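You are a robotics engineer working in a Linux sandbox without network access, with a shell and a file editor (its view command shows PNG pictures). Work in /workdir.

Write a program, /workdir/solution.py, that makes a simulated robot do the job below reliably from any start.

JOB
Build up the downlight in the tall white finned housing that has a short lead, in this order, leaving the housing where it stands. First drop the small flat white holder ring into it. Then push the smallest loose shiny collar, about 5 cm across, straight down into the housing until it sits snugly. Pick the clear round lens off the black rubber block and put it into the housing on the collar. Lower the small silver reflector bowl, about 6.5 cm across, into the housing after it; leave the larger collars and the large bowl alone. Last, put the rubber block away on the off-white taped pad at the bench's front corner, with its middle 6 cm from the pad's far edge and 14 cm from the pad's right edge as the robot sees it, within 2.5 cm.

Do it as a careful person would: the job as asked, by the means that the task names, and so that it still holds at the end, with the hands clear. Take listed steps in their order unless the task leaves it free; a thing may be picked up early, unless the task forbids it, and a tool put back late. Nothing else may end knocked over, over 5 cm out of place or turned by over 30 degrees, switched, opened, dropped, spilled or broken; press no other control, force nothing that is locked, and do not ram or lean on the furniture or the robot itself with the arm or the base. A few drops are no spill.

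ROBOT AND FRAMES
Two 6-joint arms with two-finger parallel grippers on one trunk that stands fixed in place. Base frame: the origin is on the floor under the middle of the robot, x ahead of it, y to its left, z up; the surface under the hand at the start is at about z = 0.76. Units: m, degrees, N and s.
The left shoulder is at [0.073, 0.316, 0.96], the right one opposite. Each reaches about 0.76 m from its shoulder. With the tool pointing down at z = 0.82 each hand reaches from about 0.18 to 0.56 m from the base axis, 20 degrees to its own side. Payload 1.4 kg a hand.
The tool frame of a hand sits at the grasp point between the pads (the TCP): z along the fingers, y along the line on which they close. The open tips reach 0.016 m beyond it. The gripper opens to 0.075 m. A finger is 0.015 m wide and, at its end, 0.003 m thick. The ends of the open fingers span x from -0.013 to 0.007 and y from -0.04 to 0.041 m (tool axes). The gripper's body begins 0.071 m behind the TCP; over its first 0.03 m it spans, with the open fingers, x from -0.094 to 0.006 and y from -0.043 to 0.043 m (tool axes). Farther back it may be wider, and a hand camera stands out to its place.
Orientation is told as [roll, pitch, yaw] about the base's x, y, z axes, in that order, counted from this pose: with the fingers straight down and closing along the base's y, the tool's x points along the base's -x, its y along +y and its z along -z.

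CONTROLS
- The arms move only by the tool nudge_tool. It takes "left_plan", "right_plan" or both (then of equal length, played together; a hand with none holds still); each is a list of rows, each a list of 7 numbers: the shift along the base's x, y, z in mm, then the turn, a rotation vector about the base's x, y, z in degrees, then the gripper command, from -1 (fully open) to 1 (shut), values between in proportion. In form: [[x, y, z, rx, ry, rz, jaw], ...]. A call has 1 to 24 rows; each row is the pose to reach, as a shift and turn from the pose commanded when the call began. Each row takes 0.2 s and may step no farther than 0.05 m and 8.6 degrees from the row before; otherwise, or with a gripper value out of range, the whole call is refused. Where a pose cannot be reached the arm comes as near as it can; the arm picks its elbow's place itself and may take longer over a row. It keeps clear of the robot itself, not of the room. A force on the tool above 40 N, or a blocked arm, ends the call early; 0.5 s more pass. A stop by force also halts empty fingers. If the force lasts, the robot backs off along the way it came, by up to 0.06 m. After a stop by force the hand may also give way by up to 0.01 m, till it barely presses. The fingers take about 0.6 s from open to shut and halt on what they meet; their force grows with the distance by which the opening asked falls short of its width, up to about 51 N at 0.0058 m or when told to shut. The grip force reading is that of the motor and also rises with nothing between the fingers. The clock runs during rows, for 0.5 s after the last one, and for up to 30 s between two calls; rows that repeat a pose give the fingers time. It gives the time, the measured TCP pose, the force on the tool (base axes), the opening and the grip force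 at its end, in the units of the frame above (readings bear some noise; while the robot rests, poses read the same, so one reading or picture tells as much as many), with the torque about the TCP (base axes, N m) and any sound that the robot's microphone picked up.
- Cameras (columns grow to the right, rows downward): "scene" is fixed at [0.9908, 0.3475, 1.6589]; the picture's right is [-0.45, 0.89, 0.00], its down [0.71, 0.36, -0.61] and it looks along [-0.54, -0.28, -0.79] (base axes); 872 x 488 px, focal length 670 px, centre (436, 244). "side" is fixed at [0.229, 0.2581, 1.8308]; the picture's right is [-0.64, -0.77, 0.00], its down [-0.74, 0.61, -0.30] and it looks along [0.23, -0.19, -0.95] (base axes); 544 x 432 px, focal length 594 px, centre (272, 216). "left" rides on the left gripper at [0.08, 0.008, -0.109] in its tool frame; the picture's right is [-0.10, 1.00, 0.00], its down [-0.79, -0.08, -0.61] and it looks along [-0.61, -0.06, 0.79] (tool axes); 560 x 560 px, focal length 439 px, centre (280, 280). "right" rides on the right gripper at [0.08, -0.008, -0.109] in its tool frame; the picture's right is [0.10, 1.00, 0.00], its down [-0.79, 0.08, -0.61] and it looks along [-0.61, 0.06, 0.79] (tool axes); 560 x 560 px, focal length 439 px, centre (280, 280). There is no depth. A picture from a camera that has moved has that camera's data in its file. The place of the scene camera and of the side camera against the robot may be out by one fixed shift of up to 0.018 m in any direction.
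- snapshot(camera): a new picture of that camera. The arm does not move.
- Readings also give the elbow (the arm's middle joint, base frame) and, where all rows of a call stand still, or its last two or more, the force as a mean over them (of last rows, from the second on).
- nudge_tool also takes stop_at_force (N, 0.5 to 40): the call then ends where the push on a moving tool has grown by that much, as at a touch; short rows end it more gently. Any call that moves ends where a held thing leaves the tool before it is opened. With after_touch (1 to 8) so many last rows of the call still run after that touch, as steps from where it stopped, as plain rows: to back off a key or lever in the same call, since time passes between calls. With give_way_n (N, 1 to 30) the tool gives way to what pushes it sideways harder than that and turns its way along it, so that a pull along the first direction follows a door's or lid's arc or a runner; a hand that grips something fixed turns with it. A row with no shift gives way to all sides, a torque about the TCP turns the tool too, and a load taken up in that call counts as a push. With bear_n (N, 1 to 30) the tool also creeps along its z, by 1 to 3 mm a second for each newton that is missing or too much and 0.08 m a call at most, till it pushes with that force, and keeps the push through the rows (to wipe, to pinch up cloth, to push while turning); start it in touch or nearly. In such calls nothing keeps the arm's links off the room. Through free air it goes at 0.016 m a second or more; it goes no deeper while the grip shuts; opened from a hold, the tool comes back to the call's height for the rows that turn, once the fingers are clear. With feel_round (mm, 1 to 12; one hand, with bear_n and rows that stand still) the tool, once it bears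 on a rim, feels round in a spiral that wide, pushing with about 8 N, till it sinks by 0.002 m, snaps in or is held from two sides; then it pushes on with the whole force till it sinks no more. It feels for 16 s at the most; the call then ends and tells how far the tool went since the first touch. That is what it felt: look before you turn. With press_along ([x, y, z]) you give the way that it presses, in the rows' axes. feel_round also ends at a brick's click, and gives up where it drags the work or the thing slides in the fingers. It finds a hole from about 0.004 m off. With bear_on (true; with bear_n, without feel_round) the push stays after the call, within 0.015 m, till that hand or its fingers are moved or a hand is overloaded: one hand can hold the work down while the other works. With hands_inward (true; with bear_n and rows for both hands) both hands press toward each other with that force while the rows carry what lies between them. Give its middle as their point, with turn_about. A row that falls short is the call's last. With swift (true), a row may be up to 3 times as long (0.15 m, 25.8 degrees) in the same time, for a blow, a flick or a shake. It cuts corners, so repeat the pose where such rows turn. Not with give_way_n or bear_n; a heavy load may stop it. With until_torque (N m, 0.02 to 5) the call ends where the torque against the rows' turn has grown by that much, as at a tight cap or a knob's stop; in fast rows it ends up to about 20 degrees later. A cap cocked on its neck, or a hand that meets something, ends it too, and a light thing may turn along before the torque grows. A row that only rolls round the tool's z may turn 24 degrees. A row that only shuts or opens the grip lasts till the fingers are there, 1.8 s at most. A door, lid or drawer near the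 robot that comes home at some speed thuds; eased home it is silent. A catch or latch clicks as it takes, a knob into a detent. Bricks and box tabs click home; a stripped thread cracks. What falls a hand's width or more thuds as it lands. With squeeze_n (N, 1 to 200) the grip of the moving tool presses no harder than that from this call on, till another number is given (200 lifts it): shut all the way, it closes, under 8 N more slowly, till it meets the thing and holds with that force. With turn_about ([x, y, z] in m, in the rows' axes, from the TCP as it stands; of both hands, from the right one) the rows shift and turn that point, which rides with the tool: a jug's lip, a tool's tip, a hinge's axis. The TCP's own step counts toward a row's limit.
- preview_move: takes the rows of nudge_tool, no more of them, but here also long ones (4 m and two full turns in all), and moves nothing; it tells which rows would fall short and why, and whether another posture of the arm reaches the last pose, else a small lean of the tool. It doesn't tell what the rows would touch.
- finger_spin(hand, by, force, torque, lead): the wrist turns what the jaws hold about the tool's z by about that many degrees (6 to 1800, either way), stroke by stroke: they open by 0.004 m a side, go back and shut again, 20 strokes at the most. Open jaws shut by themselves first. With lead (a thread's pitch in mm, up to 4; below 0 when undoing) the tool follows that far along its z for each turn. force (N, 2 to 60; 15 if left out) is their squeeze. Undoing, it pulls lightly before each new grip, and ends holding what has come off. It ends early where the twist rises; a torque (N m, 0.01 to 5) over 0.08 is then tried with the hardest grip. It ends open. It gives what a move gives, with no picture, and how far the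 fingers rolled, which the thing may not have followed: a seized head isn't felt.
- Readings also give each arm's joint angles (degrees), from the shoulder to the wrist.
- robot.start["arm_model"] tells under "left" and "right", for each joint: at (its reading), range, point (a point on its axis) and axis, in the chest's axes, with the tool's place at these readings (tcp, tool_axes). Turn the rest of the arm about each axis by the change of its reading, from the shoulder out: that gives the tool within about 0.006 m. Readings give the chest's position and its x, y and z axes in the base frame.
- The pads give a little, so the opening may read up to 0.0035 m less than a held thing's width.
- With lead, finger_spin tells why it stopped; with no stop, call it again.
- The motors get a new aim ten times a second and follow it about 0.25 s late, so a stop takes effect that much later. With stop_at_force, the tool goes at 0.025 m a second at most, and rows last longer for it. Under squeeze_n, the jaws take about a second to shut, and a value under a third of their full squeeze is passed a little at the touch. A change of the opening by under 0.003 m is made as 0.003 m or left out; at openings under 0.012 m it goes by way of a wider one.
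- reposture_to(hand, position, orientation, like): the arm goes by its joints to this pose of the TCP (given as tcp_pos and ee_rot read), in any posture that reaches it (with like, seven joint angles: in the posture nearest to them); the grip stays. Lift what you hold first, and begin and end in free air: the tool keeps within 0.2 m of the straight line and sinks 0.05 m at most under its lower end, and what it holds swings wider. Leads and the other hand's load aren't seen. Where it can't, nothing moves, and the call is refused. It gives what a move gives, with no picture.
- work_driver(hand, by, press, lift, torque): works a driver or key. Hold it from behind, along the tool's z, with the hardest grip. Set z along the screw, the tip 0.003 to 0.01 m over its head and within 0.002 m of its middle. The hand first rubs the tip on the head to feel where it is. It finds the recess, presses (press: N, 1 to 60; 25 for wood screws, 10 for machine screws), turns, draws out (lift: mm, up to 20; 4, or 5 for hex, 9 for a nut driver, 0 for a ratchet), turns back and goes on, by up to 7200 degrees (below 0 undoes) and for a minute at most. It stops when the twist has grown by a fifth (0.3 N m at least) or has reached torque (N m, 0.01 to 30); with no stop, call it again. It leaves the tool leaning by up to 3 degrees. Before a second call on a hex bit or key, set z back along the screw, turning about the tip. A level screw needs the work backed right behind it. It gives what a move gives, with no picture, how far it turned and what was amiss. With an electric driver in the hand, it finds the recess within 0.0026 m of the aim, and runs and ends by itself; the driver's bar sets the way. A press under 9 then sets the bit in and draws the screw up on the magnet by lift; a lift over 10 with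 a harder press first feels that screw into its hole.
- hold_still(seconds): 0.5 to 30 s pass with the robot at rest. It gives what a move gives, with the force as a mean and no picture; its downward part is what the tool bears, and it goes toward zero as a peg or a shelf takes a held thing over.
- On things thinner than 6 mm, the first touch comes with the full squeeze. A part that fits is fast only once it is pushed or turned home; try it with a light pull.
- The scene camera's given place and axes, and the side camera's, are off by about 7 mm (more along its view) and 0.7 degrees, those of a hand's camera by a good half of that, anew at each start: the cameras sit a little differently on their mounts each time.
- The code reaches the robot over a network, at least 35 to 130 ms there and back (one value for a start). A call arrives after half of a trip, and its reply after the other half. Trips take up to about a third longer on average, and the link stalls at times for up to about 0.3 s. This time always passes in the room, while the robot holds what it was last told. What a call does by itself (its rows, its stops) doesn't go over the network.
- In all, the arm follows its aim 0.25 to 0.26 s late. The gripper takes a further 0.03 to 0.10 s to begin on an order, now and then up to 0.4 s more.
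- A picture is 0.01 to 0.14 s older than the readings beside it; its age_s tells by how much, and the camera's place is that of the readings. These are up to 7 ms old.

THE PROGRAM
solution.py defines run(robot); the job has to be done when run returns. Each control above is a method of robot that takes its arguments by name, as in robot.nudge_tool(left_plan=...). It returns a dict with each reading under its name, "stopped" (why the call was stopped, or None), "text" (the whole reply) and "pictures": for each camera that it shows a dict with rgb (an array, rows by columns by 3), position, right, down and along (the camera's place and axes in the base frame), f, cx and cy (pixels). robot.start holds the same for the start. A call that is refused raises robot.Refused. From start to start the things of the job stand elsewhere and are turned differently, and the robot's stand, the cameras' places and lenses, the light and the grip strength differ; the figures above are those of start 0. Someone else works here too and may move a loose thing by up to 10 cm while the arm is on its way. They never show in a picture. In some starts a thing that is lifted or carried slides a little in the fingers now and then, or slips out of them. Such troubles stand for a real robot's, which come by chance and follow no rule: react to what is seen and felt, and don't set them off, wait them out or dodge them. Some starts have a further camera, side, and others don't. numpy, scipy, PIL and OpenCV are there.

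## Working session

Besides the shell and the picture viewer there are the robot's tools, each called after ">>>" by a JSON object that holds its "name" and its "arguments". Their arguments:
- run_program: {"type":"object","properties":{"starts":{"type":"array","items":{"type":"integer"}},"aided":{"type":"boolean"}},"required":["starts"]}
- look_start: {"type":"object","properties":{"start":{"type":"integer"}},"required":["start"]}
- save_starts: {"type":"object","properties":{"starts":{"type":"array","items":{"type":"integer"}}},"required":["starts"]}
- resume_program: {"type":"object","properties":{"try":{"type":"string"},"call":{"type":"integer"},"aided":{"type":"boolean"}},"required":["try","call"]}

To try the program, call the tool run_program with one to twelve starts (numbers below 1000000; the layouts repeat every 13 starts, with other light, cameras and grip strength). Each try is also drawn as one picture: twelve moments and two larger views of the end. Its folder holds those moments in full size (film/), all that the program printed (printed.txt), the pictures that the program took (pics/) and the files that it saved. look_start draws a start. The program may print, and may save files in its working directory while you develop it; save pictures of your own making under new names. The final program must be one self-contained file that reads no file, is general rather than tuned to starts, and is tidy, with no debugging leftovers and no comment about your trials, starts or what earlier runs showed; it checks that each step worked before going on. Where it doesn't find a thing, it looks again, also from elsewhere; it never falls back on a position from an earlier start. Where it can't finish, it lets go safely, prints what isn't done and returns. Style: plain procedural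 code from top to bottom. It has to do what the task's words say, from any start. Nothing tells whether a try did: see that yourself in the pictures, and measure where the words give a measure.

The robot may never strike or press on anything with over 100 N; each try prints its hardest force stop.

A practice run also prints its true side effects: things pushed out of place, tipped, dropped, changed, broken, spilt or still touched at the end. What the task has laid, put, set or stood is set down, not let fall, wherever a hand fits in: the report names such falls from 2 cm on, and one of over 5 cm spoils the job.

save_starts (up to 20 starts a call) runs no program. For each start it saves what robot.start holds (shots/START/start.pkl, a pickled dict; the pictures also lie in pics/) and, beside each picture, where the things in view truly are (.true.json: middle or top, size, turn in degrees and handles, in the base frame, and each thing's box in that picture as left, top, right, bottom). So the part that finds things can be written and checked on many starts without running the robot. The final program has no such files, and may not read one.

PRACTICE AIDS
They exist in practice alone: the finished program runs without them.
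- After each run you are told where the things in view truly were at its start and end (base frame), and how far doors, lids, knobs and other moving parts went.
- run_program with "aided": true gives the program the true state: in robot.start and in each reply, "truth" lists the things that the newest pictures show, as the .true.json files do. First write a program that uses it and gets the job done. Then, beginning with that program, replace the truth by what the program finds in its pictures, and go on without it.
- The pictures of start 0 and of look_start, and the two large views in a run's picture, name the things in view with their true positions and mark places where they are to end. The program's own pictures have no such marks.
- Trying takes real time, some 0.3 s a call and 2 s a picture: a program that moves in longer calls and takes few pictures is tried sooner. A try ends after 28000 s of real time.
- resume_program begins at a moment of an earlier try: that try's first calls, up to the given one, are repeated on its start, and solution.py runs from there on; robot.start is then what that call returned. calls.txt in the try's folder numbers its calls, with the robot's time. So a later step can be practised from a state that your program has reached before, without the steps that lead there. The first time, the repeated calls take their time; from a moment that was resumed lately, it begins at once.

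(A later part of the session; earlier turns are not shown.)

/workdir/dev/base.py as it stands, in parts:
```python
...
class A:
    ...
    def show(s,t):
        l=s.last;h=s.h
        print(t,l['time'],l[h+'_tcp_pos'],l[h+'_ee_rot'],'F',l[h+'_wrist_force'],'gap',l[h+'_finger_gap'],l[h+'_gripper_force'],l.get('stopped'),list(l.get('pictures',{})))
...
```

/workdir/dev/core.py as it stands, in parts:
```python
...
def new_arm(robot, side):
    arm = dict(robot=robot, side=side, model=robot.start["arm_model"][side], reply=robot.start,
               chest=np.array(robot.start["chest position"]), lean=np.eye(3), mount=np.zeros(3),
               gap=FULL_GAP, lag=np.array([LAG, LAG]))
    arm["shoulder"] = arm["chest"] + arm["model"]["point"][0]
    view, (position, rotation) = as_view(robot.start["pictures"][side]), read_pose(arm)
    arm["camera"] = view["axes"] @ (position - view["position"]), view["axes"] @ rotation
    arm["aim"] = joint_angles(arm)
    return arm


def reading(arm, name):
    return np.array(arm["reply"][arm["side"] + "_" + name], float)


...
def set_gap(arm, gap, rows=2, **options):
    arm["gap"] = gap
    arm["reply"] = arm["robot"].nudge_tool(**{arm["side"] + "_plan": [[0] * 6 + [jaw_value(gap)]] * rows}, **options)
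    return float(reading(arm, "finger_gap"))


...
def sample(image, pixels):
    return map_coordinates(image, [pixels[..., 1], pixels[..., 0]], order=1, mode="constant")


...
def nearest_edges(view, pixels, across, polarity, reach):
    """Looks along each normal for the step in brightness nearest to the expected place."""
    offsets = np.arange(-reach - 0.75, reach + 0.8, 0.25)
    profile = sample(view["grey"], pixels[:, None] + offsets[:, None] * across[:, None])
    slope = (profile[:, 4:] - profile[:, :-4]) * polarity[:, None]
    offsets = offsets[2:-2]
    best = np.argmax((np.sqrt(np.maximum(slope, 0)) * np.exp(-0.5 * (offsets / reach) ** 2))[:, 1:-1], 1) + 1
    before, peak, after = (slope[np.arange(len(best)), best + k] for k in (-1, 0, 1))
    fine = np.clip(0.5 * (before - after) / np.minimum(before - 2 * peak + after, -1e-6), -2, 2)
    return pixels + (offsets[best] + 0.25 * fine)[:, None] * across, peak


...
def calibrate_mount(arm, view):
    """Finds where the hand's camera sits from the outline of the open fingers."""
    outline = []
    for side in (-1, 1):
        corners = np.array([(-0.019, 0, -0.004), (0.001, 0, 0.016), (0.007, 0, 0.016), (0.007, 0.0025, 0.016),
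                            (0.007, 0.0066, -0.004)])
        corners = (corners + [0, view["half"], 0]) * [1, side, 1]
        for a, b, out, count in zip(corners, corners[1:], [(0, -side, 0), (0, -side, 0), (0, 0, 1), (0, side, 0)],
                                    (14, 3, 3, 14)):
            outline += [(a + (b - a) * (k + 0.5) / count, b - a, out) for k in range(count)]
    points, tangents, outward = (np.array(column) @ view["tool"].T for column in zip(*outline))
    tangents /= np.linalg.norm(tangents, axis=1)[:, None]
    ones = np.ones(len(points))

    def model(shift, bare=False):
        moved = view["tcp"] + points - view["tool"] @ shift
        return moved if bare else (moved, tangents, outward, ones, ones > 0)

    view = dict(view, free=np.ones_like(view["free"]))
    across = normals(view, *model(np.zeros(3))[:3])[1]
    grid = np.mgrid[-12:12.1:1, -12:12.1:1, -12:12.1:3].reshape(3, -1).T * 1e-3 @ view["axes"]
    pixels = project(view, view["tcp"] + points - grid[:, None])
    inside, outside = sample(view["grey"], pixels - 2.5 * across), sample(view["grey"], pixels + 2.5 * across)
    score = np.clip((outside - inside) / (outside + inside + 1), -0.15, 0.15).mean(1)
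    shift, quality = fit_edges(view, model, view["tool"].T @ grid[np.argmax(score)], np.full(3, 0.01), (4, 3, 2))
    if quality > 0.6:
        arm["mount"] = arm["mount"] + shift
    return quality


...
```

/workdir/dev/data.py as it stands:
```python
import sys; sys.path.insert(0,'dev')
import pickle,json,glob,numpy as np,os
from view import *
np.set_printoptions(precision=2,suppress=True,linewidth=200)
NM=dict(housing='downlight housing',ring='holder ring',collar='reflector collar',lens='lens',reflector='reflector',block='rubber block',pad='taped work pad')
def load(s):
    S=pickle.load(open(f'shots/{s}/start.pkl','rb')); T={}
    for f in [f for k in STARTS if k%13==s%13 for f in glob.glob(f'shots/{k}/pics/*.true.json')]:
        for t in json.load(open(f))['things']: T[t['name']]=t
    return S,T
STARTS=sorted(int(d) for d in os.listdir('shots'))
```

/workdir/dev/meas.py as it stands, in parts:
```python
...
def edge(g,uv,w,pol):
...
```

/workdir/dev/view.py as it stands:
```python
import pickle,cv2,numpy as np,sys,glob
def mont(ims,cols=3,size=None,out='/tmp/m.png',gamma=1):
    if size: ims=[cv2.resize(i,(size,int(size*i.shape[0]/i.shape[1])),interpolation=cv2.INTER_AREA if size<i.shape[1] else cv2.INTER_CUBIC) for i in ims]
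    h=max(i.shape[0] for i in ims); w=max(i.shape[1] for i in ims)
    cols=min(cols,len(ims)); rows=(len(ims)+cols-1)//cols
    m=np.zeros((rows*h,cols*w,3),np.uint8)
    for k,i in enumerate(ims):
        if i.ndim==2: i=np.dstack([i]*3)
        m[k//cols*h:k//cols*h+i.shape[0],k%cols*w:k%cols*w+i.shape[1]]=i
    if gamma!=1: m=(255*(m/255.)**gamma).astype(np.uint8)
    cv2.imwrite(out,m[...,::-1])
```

```bash
cd /workdir; cp dev/core.py dev/core_old.py; cat > dev/p1.py <<'EOF'
"""Builds up the downlight (ring, collar, lens, reflector) and puts the rubber block away on the pad.

The fixed cameras propose where things are; the hand's camera confirms and measures them by fitting their outlines.
A thing's place is the middle of its top. The hand's place is the point between the ends of its fingers.
"""
import cv2
import numpy as np
from scipy.ndimage import map_coordinates, maximum_filter
from scipy.optimize import least_squares
from scipy.spatial.transform import Rotation

BENCH = 0.76
TRAVEL = BENCH + 0.115
UP = np.array([0.0, 0.0, 1.0])
FLAT = np.array([1.0, 1.0, 0.0])

# The arm. A rotation is counted from "fingers down, closing along y", like the robot's own readings.
TOOL_DOWN = np.diag([-1.0, 1.0, -1.0])
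JOINTS = [0, 1, 3, 4, 5, 6]
TIP = np.array([-0.005, 0.0, -0.016])
FULL_GAP = 0.075
LAG = np.array([0.24, 0.9, 0.33, 0.38, 0.42, 0.28])
REACH = 0.665
# Sections through a finger, in tool axes: z, x of its sloping edge, thickness.
FINGER = np.array([(0.016, 0.001, 0.0025), (-0.006, -0.021, 0.007), (-0.024, -0.039, 0.015), (-0.052, -0.075, 0.029)])

# The things. circles: radius, height from the top, +1 where the picture gets lighter outward and -1 where darker.
# solid: heights and radii of a body that hides parts of the circles.
# looks: weighted cues for the coarse search, each on a band of some radius, height and width.
# grip: depth of the fingertips under the top, opening to go in with, opening to ask for, opening when it holds.
# seat: how far under the housing's rim the top of the part comes to lie.
THINGS = {
    "housing": dict(
        height=0.067, radius=0.047, circles=[(0.0461, 0.0, -1), (0.0359, 0.0, 1)],
        looks=[("edge", 0.0461, 0.0, 0.0012, -0.6), ("edge", 0.0359, 0.0, 0.0012, 0.6)]),
    "ring": dict(
        height=0.003, radius=0.019, circles=[(0.019, 0.0, -1), (0.0088, 0.0, 1)],
        looks=[("edge", 0.019, 0.0, 0.0009, -0.65), ("edge", 0.0088, 0.0, 0.0009, 0.4), ("busy", 0.03, 0.0, 0.003, -0.4)],
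        grip=(0.0045, 0.052, 0.0, 0.0365), seat=0.049),
    "collar": dict(
        height=0.028, radius=0.0265, circles=[(0.0249, -0.0134, 1), (0.0077, 0.0, 1)],
        solid=[(-0.0134, 0.019), (0.0, 0.0105)],
        looks=[("edge", 0.0245, -0.0134, 0.0009, 0.3), ("edge", 0.0077, 0.0, 0.0009, 0.3),
               ("edge", 0.0275, -0.0134, 0.0009, -0.18), ("busy", 0.016, -0.0134, 0.005, 0.68),
               ("busy", 0.038, -0.0134, 0.003, -0.36)],
        grip=(0.019, 0.066, 0.0, 0.051), seat=0.024),
    "lens": dict(
        height=0.003, radius=0.0225, circles=[(0.0224, 0.0, -1)],
        looks=[("edge", 0.0228, 0.0, 0.0009, -1.15), ("busy", 0.008, 0.0, 0.005, -0.25), ("busy", 0.034, 0.0, 0.003, -0.14)],
        grip=(0.0045, 0.058, 0.0, 0.0435), seat=0.021),
    "reflector": dict(
        height=0.025, radius=0.035, circles=[(0.0345, -0.0221, -1), (0.0213, 0.0, 1)],
        solid=[(-0.022, 0.0318), (-0.01, 0.029), (0.0, 0.024)],
        looks=[("edge", 0.0345, -0.0221, 0.0009, -0.26), ("edge", 0.0213, 0.0, 0.0009, 0.6),
               ("edge", 0.031, -0.0221, 0.0009, 0.48), ("busy", 0.046, -0.0221, 0.003, -0.14)],
        grip=(0.0075, 0.02, 0.04, 0.033), seat=0.009),
    "block": dict(
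        height=0.024, radius=0.034,
        looks=[("light", 0.005, -0.012, 0.005, -1.1), ("light", 0.055, -0.012, 0.005, 1.1),
               ("busy", 0.062, -0.012, 0.004, -0.4)],
        grip=(0.013, 0.06, 0.0, 0.029)),
}
PARTS = ["ring", "collar", "lens", "reflector"]
BLOCK = np.array([0.06, 0.03, 0.024])
MOUTH = 0.0358
PAD = np.array([0.26, 0.31])
PAD_TOP = BENCH + 0.002
FROM_PAD_EDGES = np.array([-0.06, 0.14, 0.0])


# ---------------------------------------------------------------- geometry

def turn(vector):
    return cv2.Rodrigues(np.radians(np.array(vector, float)))[0]


def turn_between(a, b):
    return Rotation.from_matrix(b @ a.T).as_rotvec(degrees=True)


def attitude(yaw, tilt):
    """The hand turned by yaw, its fingers pointing outward by tilt."""
    return turn([0, 0, yaw]) @ turn([0, -tilt, 0])


def level_distance(a, b):
    return float(np.hypot(a[0] - b[0], a[1] - b[1]))


def ring_of(count):
    angles = np.arange(count) * 2 * np.pi / count
    return np.stack([np.cos(angles), np.sin(angles), 0 * angles], 1)


def box(*sides):
    return np.stack(np.meshgrid(*sides), -1).reshape(-1, 3)


def finger_corners(sections, gap, side):
    return np.array([(x, side * (gap / 2 + y), z) for z, sloping, thick in sections
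                     for x in (sloping, 0.007) for y in (0, thick)])


def hand_points(gap, rotation):
    """Points on the fingers, the gripper's body and the camera, measured from the fingertips."""
    depths = np.arange(0.016, -0.052, -0.001)
    sections = np.stack([np.interp(-depths, -FINGER[:, 0], column) for column in FINGER.T], 1)
    body = box(np.linspace(-0.094, 0.01, 6), np.linspace(-0.075, 0.075, 9), [-0.068])
    camera = box(np.linspace(0.055, 0.11, 4), np.linspace(-0.035, 0.035, 5), [-0.093, -0.125])
    points = np.vstack([finger_corners(sections, gap, -1), finger_corners(sections, gap, 1), body, camera])
    return (points @ TOOL_DOWN - TIP) @ rotation.T


EOF
cat > dev/p3.py <<'EOF'
# ---------------------------------------------------------------- pictures

def as_view(picture):
    grey = cv2.GaussianBlur(np.asarray(picture["rgb"], np.float32).mean(2), (0, 0), 0.8)
    return dict(grey=grey, free=np.ones(grey.shape, np.uint8), f=picture["f"],
                centre=np.array([picture["cx"], picture["cy"]]) - 0.5, position=np.array(picture["position"], float),
                axes=np.array([picture["right"], picture["down"], picture["along"]], float))


def project(view, points):
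    local = (points - view["position"]) @ view["axes"].T
    return view["centre"] + view["f"] * local[..., :2] / np.maximum(local[..., 2:], 1e-3)


def sample(image, pixels):
    return map_coordinates(image, [pixels[..., 1], pixels[..., 0]], order=1, mode="constant")


def cover(view, points, margin=5):
    """Marks the part of the picture that the hull of the points takes up as hidden."""
    hull = cv2.convexHull(np.clip(project(view, points), -3000, 3000).astype(np.int32))
    cv2.fillConvexPoly(view["free"], hull, 0)
    cv2.polylines(view["free"], [hull], True, 0, 2 * margin)


def hide(view, name, top):
    """Returns the view without what the thing takes up in it."""
    view, thing = dict(view, free=view["free"].copy()), THINGS[name]
    cover(view, np.vstack([top + (thing["radius"] + 0.0015) * ring_of(16) - drop * UP for drop in (0, thing["height"])]), 2)
    return view


def hand_view(arm):
    """A picture from the hand, with the camera's pose corrected and the gripper masked."""
    view = as_view(arm["robot"].snapshot(camera=arm["side"])["pictures"][arm["side"]])
    position, rotation = view["position"] + view["axes"].T @ arm["camera"][0], view["axes"].T @ arm["camera"][1]
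    tool = arm["lean"] @ rotation @ TOOL_DOWN
    view["position"] = position + arm["lean"] @ (view["position"] - position) + tool @ arm["mount"]
    view["axes"] = view["axes"] @ arm["lean"].T
    view.update(tcp=position, tool=tool, gap=float(reading(arm, "finger_gap")))
    for side in (-1, 1):
        for k in range(len(FINGER) - 1):
            cover(view, position + finger_corners(FINGER[k:k + 2], view["gap"], side) @ tool.T)
    cover(view, position + box([-0.094, 0.007], [-0.07, 0.07], [-0.052, -0.1]) @ tool.T)
    return view


def normals(view, points, tangents, outward):
    pixels = project(view, points)
    along = project(view, points + 1e-4 * tangents) - pixels
    across = np.stack([along[:, 1], -along[:, 0]], 1) / (np.linalg.norm(along, axis=1)[:, None] + 1e-12)
    side = np.sum(across * (project(view, points + 1e-4 * outward) - pixels), 1)
    return pixels, across * np.sign(side)[:, None]


def nearest_edges(view, pixels, across, polarity, reach):
    """Looks along each normal for the step in brightness nearest to the expected place."""
    offsets = np.arange(-reach - 0.75, reach + 0.8, 0.25)
    profile = sample(view["grey"], pixels[:, None] + offsets[:, None] * across[:, None])
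    slope = (profile[:, 4:] - profile[:, :-4]) * polarity[:, None]
    offsets = offsets[2:-2]
    best = np.argmax((np.sqrt(np.maximum(slope, 0)) * np.exp(-0.5 * (offsets / reach) ** 2))[:, 1:-1], 1) + 1
    before, peak, after = (slope[np.arange(len(best)), best + k] for k in (-1, 0, 1))
    fine = np.clip(0.5 * (before - after) / np.minimum(before - 2 * peak + after, -1e-6), -2, 2)
    return pixels + (offsets[best] + 0.25 * fine)[:, None] * across, peak


def fit_edges(view, outline, guess, spread, reaches, slack=1.0):
    """Fits outline(values) -> (points, tangents, outward, polarity, visible) to the picture's edges.

    Returns the values and the share of the visible outline that lies on an edge.
    """
    values = np.array(guess, float)
    for reach in reaches:
        points, tangents, outward, polarity, visible = outline(values)
        pixels, across = normals(view, points, tangents, outward)
        seen = visible & (sample(view["free"], pixels) > 0)
        edges, strength = nearest_edges(view, pixels, across, polarity, reach)
        weight = seen * np.clip(strength / 6 - 0.2, 0, 1)

        def misses(trial):
            return np.sum((project(view, outline(trial)[0]) - edges) * across, 1)

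        scale = max(0.35, reach / 5)
        for _ in range(4):
            miss = misses(values)
            slopes = np.array([misses(values + 0.01 * step) - miss for step in np.diag(spread)]).T / 0.01
            robust = weight / (1 + (miss / scale) ** 2) / (3 * scale) ** 2
            values = values + spread * np.linalg.solve(slopes.T @ (slopes * robust[:, None]) + np.eye(len(values)),
                                                       -slopes.T @ (robust * miss) - (values - guess) / spread)
    good = seen & (strength > 3) & (np.abs(misses(values)) < slack)
    return values, good.sum() / max(seen.sum(), 0.4 * visible.sum(), 1)


def best_shift(view, shape, shifts, step):
    """Of many shifts of an outline, the one that matches the picture best, and its score."""
    points, tangents, outward, polarity, visible = shape
    keep = np.flatnonzero(visible)[::2]
    across = step * normals(view, points, tangents, outward)[1][keep]
    pixels = project(view, points[keep] + shifts[:, None])
    inside, outside = sample(view["grey"], pixels - across), sample(view["grey"], pixels + across)
    contrast = np.clip((outside - inside) * polarity[keep] / (outside + inside + 1), -0.13, 0.13)
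    score = (contrast * sample(view["free"], pixels)).mean(1)
    return shifts[np.argmax(score)], score.max()


def calibrate_mount(arm, view):
    """Finds where the hand's camera sits from the outline of the open fingers."""
    rows = []
    for side in (-1, 1):
        corners = np.array([(-0.019, 0, -0.004), (0.001, 0, 0.016), (0.007, 0, 0.016), (0.007, 0.0025, 0.016),
                            (0.007, 0.0066, -0.004)])
        corners = (corners + [0, view["gap"] / 2, 0]) * [1, side, 1]
        outward = [(0, -side, 0), (0, -side, 0), (0, 0, 1), (0, side, 0)]
        for a, b, out, count in zip(corners, corners[1:], outward, (14, 4, 4, 14)):
            rows += [(a + (b - a) * (k + 0.5) / count, (b - a) / np.linalg.norm(b - a), out) for k in range(count)]
    points, tangents, outward = (np.array(column) @ view["tool"].T for column in zip(*rows))
    ones = np.ones(len(points))

    def outline(shift):
        return view["tcp"] + points + shift, tangents, outward, ones, ones > 0

    view = dict(view, free=np.ones_like(view["free"]))
    side = np.arange(-12, 13) * 0.001
    guess = best_shift(view, outline(0), box(side, side, side[::3]) @ view["axes"], 2.5)[0]
    shift, quality = fit_edges(view, outline, guess, np.full(3, 0.01), (4, 3, 2))
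    if quality > 0.6:
        arm["mount"] = arm["mount"] - view["tool"].T @ shift
    return quality > 0.6


def round_outline(view, name):
    """The circles of a round thing as a function of (place, tilt about x and y, unused yaw)."""
    thing, spokes = THINGS[name], ring_of(72)
    local = np.vstack([radius * spokes + height * UP for radius, height, _ in thing["circles"]])
    outward = np.vstack([spokes] * len(thing["circles"]))
    tangents = np.cross(UP, outward)
    polarity = np.repeat([circle[2] for circle in thing["circles"]], len(spokes))

    def outline(values):
        rotation = turn([values[3], values[4], 0])
        points = values[:3] + local @ rotation.T
        rays, visible = (view["position"] - points) @ rotation, np.ones(len(local), bool)
        for height, radius in thing.get("solid", []):
            passing = local + rays * ((height - local[:, 2]) / rays[:, 2])[:, None]
            visible &= (height <= local[:, 2]) | (np.hypot(*passing.T[:2]) > radius + 0.001)
        return points, tangents @ rotation.T, outward @ rotation.T, polarity, visible

    return outline


def block_outline(view):
    """The silhouette of the block as a function of (place, tilt about x and y, yaw)."""
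    rows = []
    for along, first, second in (np.roll(np.eye(3), k, 0) for k in range(3)):
        for a, b in ((first, second), (first, -second), (-first, second), (-first, -second)):
            rows += [((a + b + share * along) * BLOCK / 2 - BLOCK * UP / 2, along, a, b)
                     for share in np.linspace(-0.85, 0.85, int(along @ BLOCK / 0.0025))]
    columns = [np.array(column) for column in zip(*rows)]

    def outline(values):
        rotation = turn([values[3], values[4], 0]) @ turn([0, 0, values[5]])
        local, tangents, a, b = (column @ rotation.T for column in columns)
        rays = view["position"] - values[:3] - local
        return values[:3] + local, tangents, a + b, np.ones(len(a)), np.sum(rays * a, 1) * np.sum(rays * b, 1) < 0

    return outline


def measure(view, name, guess, span, depth=0.016, tilt=3.0):
    """Fits a thing within span of a guess. Returns its place, its tilt, its yaw and how much of its outline fits."""
    outline = block_outline(view) if name == "block" else round_outline(view, name)
    distance = np.linalg.norm(guess - view["position"])
    pitch = max(0.0012, 1.6 * distance / view["f"]) * (2 if name == "block" else 1)
    side = np.arange(-int(span / pitch), int(span / pitch) + 1) * pitch
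    along = np.arange(-round(depth / 0.008), round(depth / 0.008) + 1) * 0.008
    shifts = box(side, side, along) @ np.vstack([view["axes"][:2], (guess - view["position"]) / distance])
    matches = [(*best_shift(view, outline(np.r_[guess, 0, 0, yaw]), shifts, pitch * view["f"] / distance), yaw)
               for yaw in (range(-90, 90, 10) if name == "block" else [0])]
    shift, _, yaw = max(matches, key=lambda match: match[1])
    reaches = np.clip(np.array([8, 6, 4, 3, 2, 2]) * 0.2 / max(distance, 0.2), 2, 8)
    spread = np.array([0.02, 0.02, max(depth, 0.0003), tilt, tilt, 10])
    values, quality = fit_edges(view, outline, np.r_[guess + shift, 0, 0, yaw], spread, reaches)
    return dict(top=values[:3], tilt=np.r_[values[3:5], 0], yaw=values[5], quality=quality)


def top_view(view, image, low, size, height, cell):
    """The picture as seen from straight above, for things at the given height."""
    x, y = np.mgrid[:size[0], :size[1]] * cell
    pixels = project(view, np.stack([x + low[0], y + low[1], np.full(x.shape, height)], -1)).astype(np.float32)
    return cv2.remap(image, pixels[..., 0], pixels[..., 1], cv2.INTER_LINEAR)


def search(view, name, top, low, high, cell=0.0015):
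    """Places between two corners where the picture looks like the thing, as (score, place), the best first."""
    size, layers, total = tuple(int(n) for n in (np.subtract(high, low) / cell)), {}, 0
    fineness = cell * view["f"] / (view["position"][2] - top)
    grey = cv2.GaussianBlur(view["grey"], (0, 0), max(0.1, 0.3 * fineness))
    for cue, radius, height, width, weight in THINGS[name]["looks"]:
        if height not in layers:
            light = cv2.GaussianBlur(np.log(top_view(view, grey, low, size, top + height, cell) + 15), (0, 0), 0.6)
            free = cv2.erode(top_view(view, view["free"], low, size, top + height, cell), np.ones((5, 5)))
            layers[height] = light, np.array(np.gradient(light)), free.astype(np.float32)
        light, slopes, free = layers[height]
        half = int((radius + 3 * width) / cell) + 2
        spokes = np.mgrid[-half:half + 1, -half:half + 1].astype(np.float32)
        length = np.maximum(np.hypot(*spokes), 1e-3)
        band = np.exp(-0.5 * ((length * cell - radius) / width) ** 2)
        band /= band.sum()
        steep = np.hypot(*slopes)
        pairs = dict(edge=zip(slopes / np.maximum(steep, 0.05), band * spokes / length),
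                     busy=[(np.minimum(steep / 0.08, 1), band)], light=[(light, band)])[cue]
        share = cv2.filter2D(free, -1, band, borderType=cv2.BORDER_CONSTANT)
        value = sum(cv2.filter2D(image * free, -1, kernel, borderType=cv2.BORDER_CONSTANT) for image, kernel in pairs)
        total = total + np.where(share > 0.35, weight * value / np.maximum(share, 0.7 if cue == "edge" else 0.1), -9)
    peaks = np.argwhere((total == maximum_filter(total, 25)) & (total > 0.45))
    return sorted(((float(total[tuple(peak)]), np.r_[low + peak * cell, top]) for peak in peaks), key=lambda p: -p[0])


def pad_goal(view):
    """Where the block belongs as this picture has it, from the pad's far and right edges; None if they don't show."""
    low, size, cell = np.array([0.05, -0.65]), (190, 250), 0.004
    free = top_view(view, view["free"], low, size, PAD_TOP, cell).astype(np.float32)
    light = np.log(top_view(view, view["grey"], low, size, PAD_TOP, cell) + 15)
    light = np.clip(light - np.median(light[free > 0]), -0.1, 0.5) * free
    grid, matches = np.moveaxis(np.mgrid[-60:61, -60:61] * cell, 0, -1), []
    for yaw in range(-30, 31, 5):
        beyond = (np.abs(grid @ turn([0, 0, yaw])[:2, :2]) - PAD / 2).max(-1)
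        inner, outer = (beyond < 0) & (beyond > -0.04), (beyond > 0) & (beyond < 0.03)
        score = cv2.filter2D(light, -1, (inner / inner.sum() - outer / outer.sum()).astype(np.float32))
        matches.append((score.max(), *(low + cell * np.array(np.unravel_index(score.argmax(), size))), yaw))
    score, *guess = max(matches)
    shares = np.linspace(-0.9, 0.9, 50)[:, None]
    outward = np.repeat([[1.0, 0, 0], [0, -1.0, 0], [0, 1.0, 0]], len(shares), 0)
    tangents = np.cross(UP, outward)
    unit = outward + np.vstack([shares] * 3) * tangents

    def outline(values):
        rotation = turn([0, 0, values[2]])
        points = np.r_[values[:2], PAD_TOP] + unit * np.r_[PAD[0], values[3], 0] / 2 @ rotation.T
        return points, tangents @ rotation.T, outward @ rotation.T, -np.ones(len(unit)), np.ones(len(unit), bool)

    values, quality = fit_edges(view, outline, np.r_[guess, PAD[1]], np.array([0.02, 0.02, 5, 0.015]), (8, 6, 4, 3, 2), 1.5)
    if score < 0.12 or quality < 0.45:
        return None
    return np.r_[values[:2], PAD_TOP] + turn([0, 0, values[2]]) @ ([PAD[0] / 2, -values[3] / 2, 0] + FROM_PAD_EDGES)


EOF
cat dev/p1.py dev/p3.py > dev/vis.py; cat > dev/t4.py <<'EOF'
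from data import *
import vis; from vis import *
import time
for s in STARTS:
    S,T=load(s); line=f'{s:2d}'
    G=np.array(T[NM['pad']]['centre'] if 'centre' in T[NM['pad']] else T[NM['pad']]['top'])[:2]+[.066,-.018]
    for cam in ('scene','side'):
        if cam not in S['pictures']: continue
        v=as_view(S['pictures'][cam]); g=pad_goal(v)
        c=[p for sc,p in search(v,'lens',.787,(.2,-.3),(.75,.6))]
        L=np.array(T['lens']['centre'][:2]); c=min(c,key=lambda p:level_distance(p,L))
        m=measure(v,'lens',c,.004,0,.01); b=measure(hide(v,'lens',m['top']),'block',m['top']-.003*UP,.001,0,.01)
        off=m['top'][:2]-L
        line+=f" | {cam} off {(off*1e3).round()} goal {None if g is None else ((g[:2]-off-G)*1e3).round()} q {m['quality']:.2f} block {b['yaw']:.0f} {b['quality']:.2f}"
    print(line)
EOF
time python3 dev/t4.py
```

```text
 0 | scene off [ 4. -9.] goal [ 4. -4.] q 0.96 block 1 0.96 | side off [-1. -5.] goal [4. 5.] q 1.00 block -1 0.98
 1 | scene off [-26.  17.] goal [ 2. -6.] q 0.99 block 0 0.97 | side off [-2. -1.] goal [ 3. -1.] q 1.00 block -2 1.00
 2 | scene off [ 1. -2.] goal [1. 4.] q 1.00 block 1 0.89 | side off [ 8. 11.] goal [ 3. -0.] q 0.97 block -2 0.98
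 3 | scene off [-15.  24.] goal [ 7. -9.] q 0.76 block -84 0.53 | side off [4. 4.] goal [5. 2.] q 1.00 block 44 0.69
 4 | scene off [-7.  7.] goal [ 3. -5.] q 0.93 block 1 0.95 | side off [13.  2.] goal [ 6. -1.] q 0.94 block 2 0.96
 5 | scene off [-34. -14.] goal [  4. -15.] q 0.58 block 1 0.98 | side off [-3.  6.] goal [ 3. -1.] q 1.00 block -2 1.00
 6 | scene off [-1.  6.] goal [4. 4.] q 0.99 block 34 0.63 | side off [-1.  5.] goal [4. 0.] q 1.00 block 0 0.98
 7 | scene off [-9. -2.] goal [ 1. -3.] q 0.99 block -0 0.93 | side off [-12.  -2.] goal [5. 2.] q 1.00 block 0 0.98
 8 | scene off [-9.  8.] goal [3. 1.] q 1.00 block 14 0.65 | side off [ 2. 11.] goal [5. 1.] q 1.00 block -47 0.71
 9 | scene off [-11.  -5.] goal [  5. -11.] q 0.82 block -1 1.00 | side off [ 8. -5.] goal [3. 0.] q 1.00 block -1 1.00
10 | scene off [-6. -1.] goal [ 1. -1.] q 1.00 block 2 0.79 | side off [-6.  9.] goal [3. 2.] q 1.00 block 1 0.98
11 | scene off [-3. 10.] goal [4. 3.] q 0.99 block 1 0.79 | side off [-6. -4.] goal [6. 2.] q 1.00 block -1 0.89
12 | scene off [-34. -15.] goal [  8. -26.] q 0.51 block 9 0.82 | side off [-8.  4.] goal [5. 3.] q 1.00 block 1 0.97
13 | scene off [-1. -6.] goal [6. 4.] q 1.00 block 2 0.73 | side off [2. 2.] goal [ 2. -0.] q 1.00 block -2 1.00
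14 | scene off [-4.  8.] goal [ 1. -3.] q 0.99 block 2 0.88 | side off [ 4. -7.] goal [ 2. -2.] q 1.00 block -2 1.00
15 | scene off [-23. -11.] goal [ 3. -6.] q 0.92 block 2 0.97 | side off [ 2. -5.] goal [ 6. -0.] q 1.00 block -1 0.98
16 | scene off [ 2. -8.] goal [ 4. -1.] q 1.00 block 0 0.95 | side off [-7.  2.] goal [ 9. -1.] q 1.00 block -6 0.90
17 | scene off [-15.   5.] goal [ 7. -1.] q 0.85 block -0 0.98 | side off [ 4. -9.] goal [2. 6.] q 1.00 block 0 1.00
18 | scene off [ 1. 15.] goal [ 6. -1.] q 0.99 block -1 0.93 | side off [13.  4.] goal [5. 1.] q 1.00 block 2 1.00
19 | scene off [-8. -5.] goal [1. 1.] q 0.94 block -2 0.87 | side off [-14.   3.] goal [5. 2.] q 1.00 block 2 1.00
20 | scene off [11.  8.] goal [8. 1.] q 1.00 block 1 0.98 | side off [-1. -2.] goal [3. 2.] q 0.99 block -2 0.98
21 | scene off [ -8. -18.] goal [  6. -10.] q 0.96 block 1 1.00 | side off [ 3. -3.] goal [9. 3.] q 1.00 block -3 0.98
22 | scene off [10. 24.] goal [ 9. 19.] q 1.00 block 0 0.73 | side off [-4.  8.] goal [5. 3.] q 1.00 block 0 0.95
23 | scene off [-15.   9.] goal [ 6. -3.] q 0.93 block -0 0.89 | side off [0. 8.] goal [4. 4.] q 1.00 block 2 0.98
24 | scene off [-16.   0.] goal [1. 2.] q 1.00 block -1 0.84 | side off [ 6. -1.] goal [3. 4.] q 0.99 block 2 1.00
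25 | scene off [-17.  -8.] goal [-0. -2.] q 0.99 block 2 0.83 | side off [-4.  1.] goal [6. 4.] q 1.00 block 3 1.00
26 | scene off [-10.  19.] goal [  4. -10.] q 0.61 block 1 0.95 | side off [3. 2.] goal [6. 1.] q 1.00 block 51 0.81
27 | scene off [-7. 17.] goal [ 1. 12.] q 1.00 block -2 0.90 | side off [-10.   4.] goal [ 6. -5.] q 1.00 block -1 0.92
28 | scene off [-14.  13.] goal [ 3. -5.] q 0.90 block -1 0.96 | side off [-7.  4.] goal [ 4. -3.] q 0.99 block -1 0.95
29 | scene off [-24.  -4.] goal [ 4. -9.] q 0.94 block -1 1.00 | side off [-6.  5.] goal [4. 3.] q 1.00 block -0 0.98
30 | scene off [-10.   8.] goal [ 4. -8.] q 0.79 block 1 0.97 | side off [-4.  9.] goal [ 2. -1.] q 1.00 block -1 1.00
31 | scene off [-15.  10.] goal [ 2. -4.] q 0.99 block 1 0.95 | side off [-14.  11.] goal [7. 4.] q 0.94 block -54 0.57
32 | scene off [-7. 12.] goal [1. 9.] q 1.00 block 2 0.71 | side off [-11.   2.] goal [3. 2.] q 1.00 block 10 0.89
33 | scene off [-3. -3.] goal [ 5. -8.] q 0.96 block 1 0.93 | side off [-1. 16.] goal [5. 1.] q 1.00 block -1 1.00
34 | scene off [-17.   1.] goal [ 6. -1.] q 0.97 block 1 0.85 | side off [3. 3.] goal [3. 2.] q 1.00 block -1 1.00
35 | scene off [11.  3.] goal [5. 1.] q 0.99 block -0 0.96 | side off [ 4. -1.] goal [ 3. -0.] q 1.00 block 39 0.81
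36 | scene off [-12.   1.] goal [10. -3.] q 0.99 block 1 0.92 | side off [-4.  4.] goal [4. 1.] q 0.99 block 1 0.96
37 | scene off [17.  9.] goal [ 4. -0.] q 0.99 block -1 0.97 | side off [13.  4.] goal [4. 1.] q 1.00 block -1 0.94
38 | scene off [ 2. 17.] goal [ 3. -3.] q 0.82 block 1 0.98 | side off [-1. 10.] goal [5. 3.] q 1.00 block -1 0.94
39 | scene off [18. -7.] goal [2. 3.] q 1.00 block 2 0.71 | side off [10.  8.] goal [4. 2.] q 1.00 block 49 0.78
real	0m18.126s
user	0m15.828s
sys	0m1.072s
```

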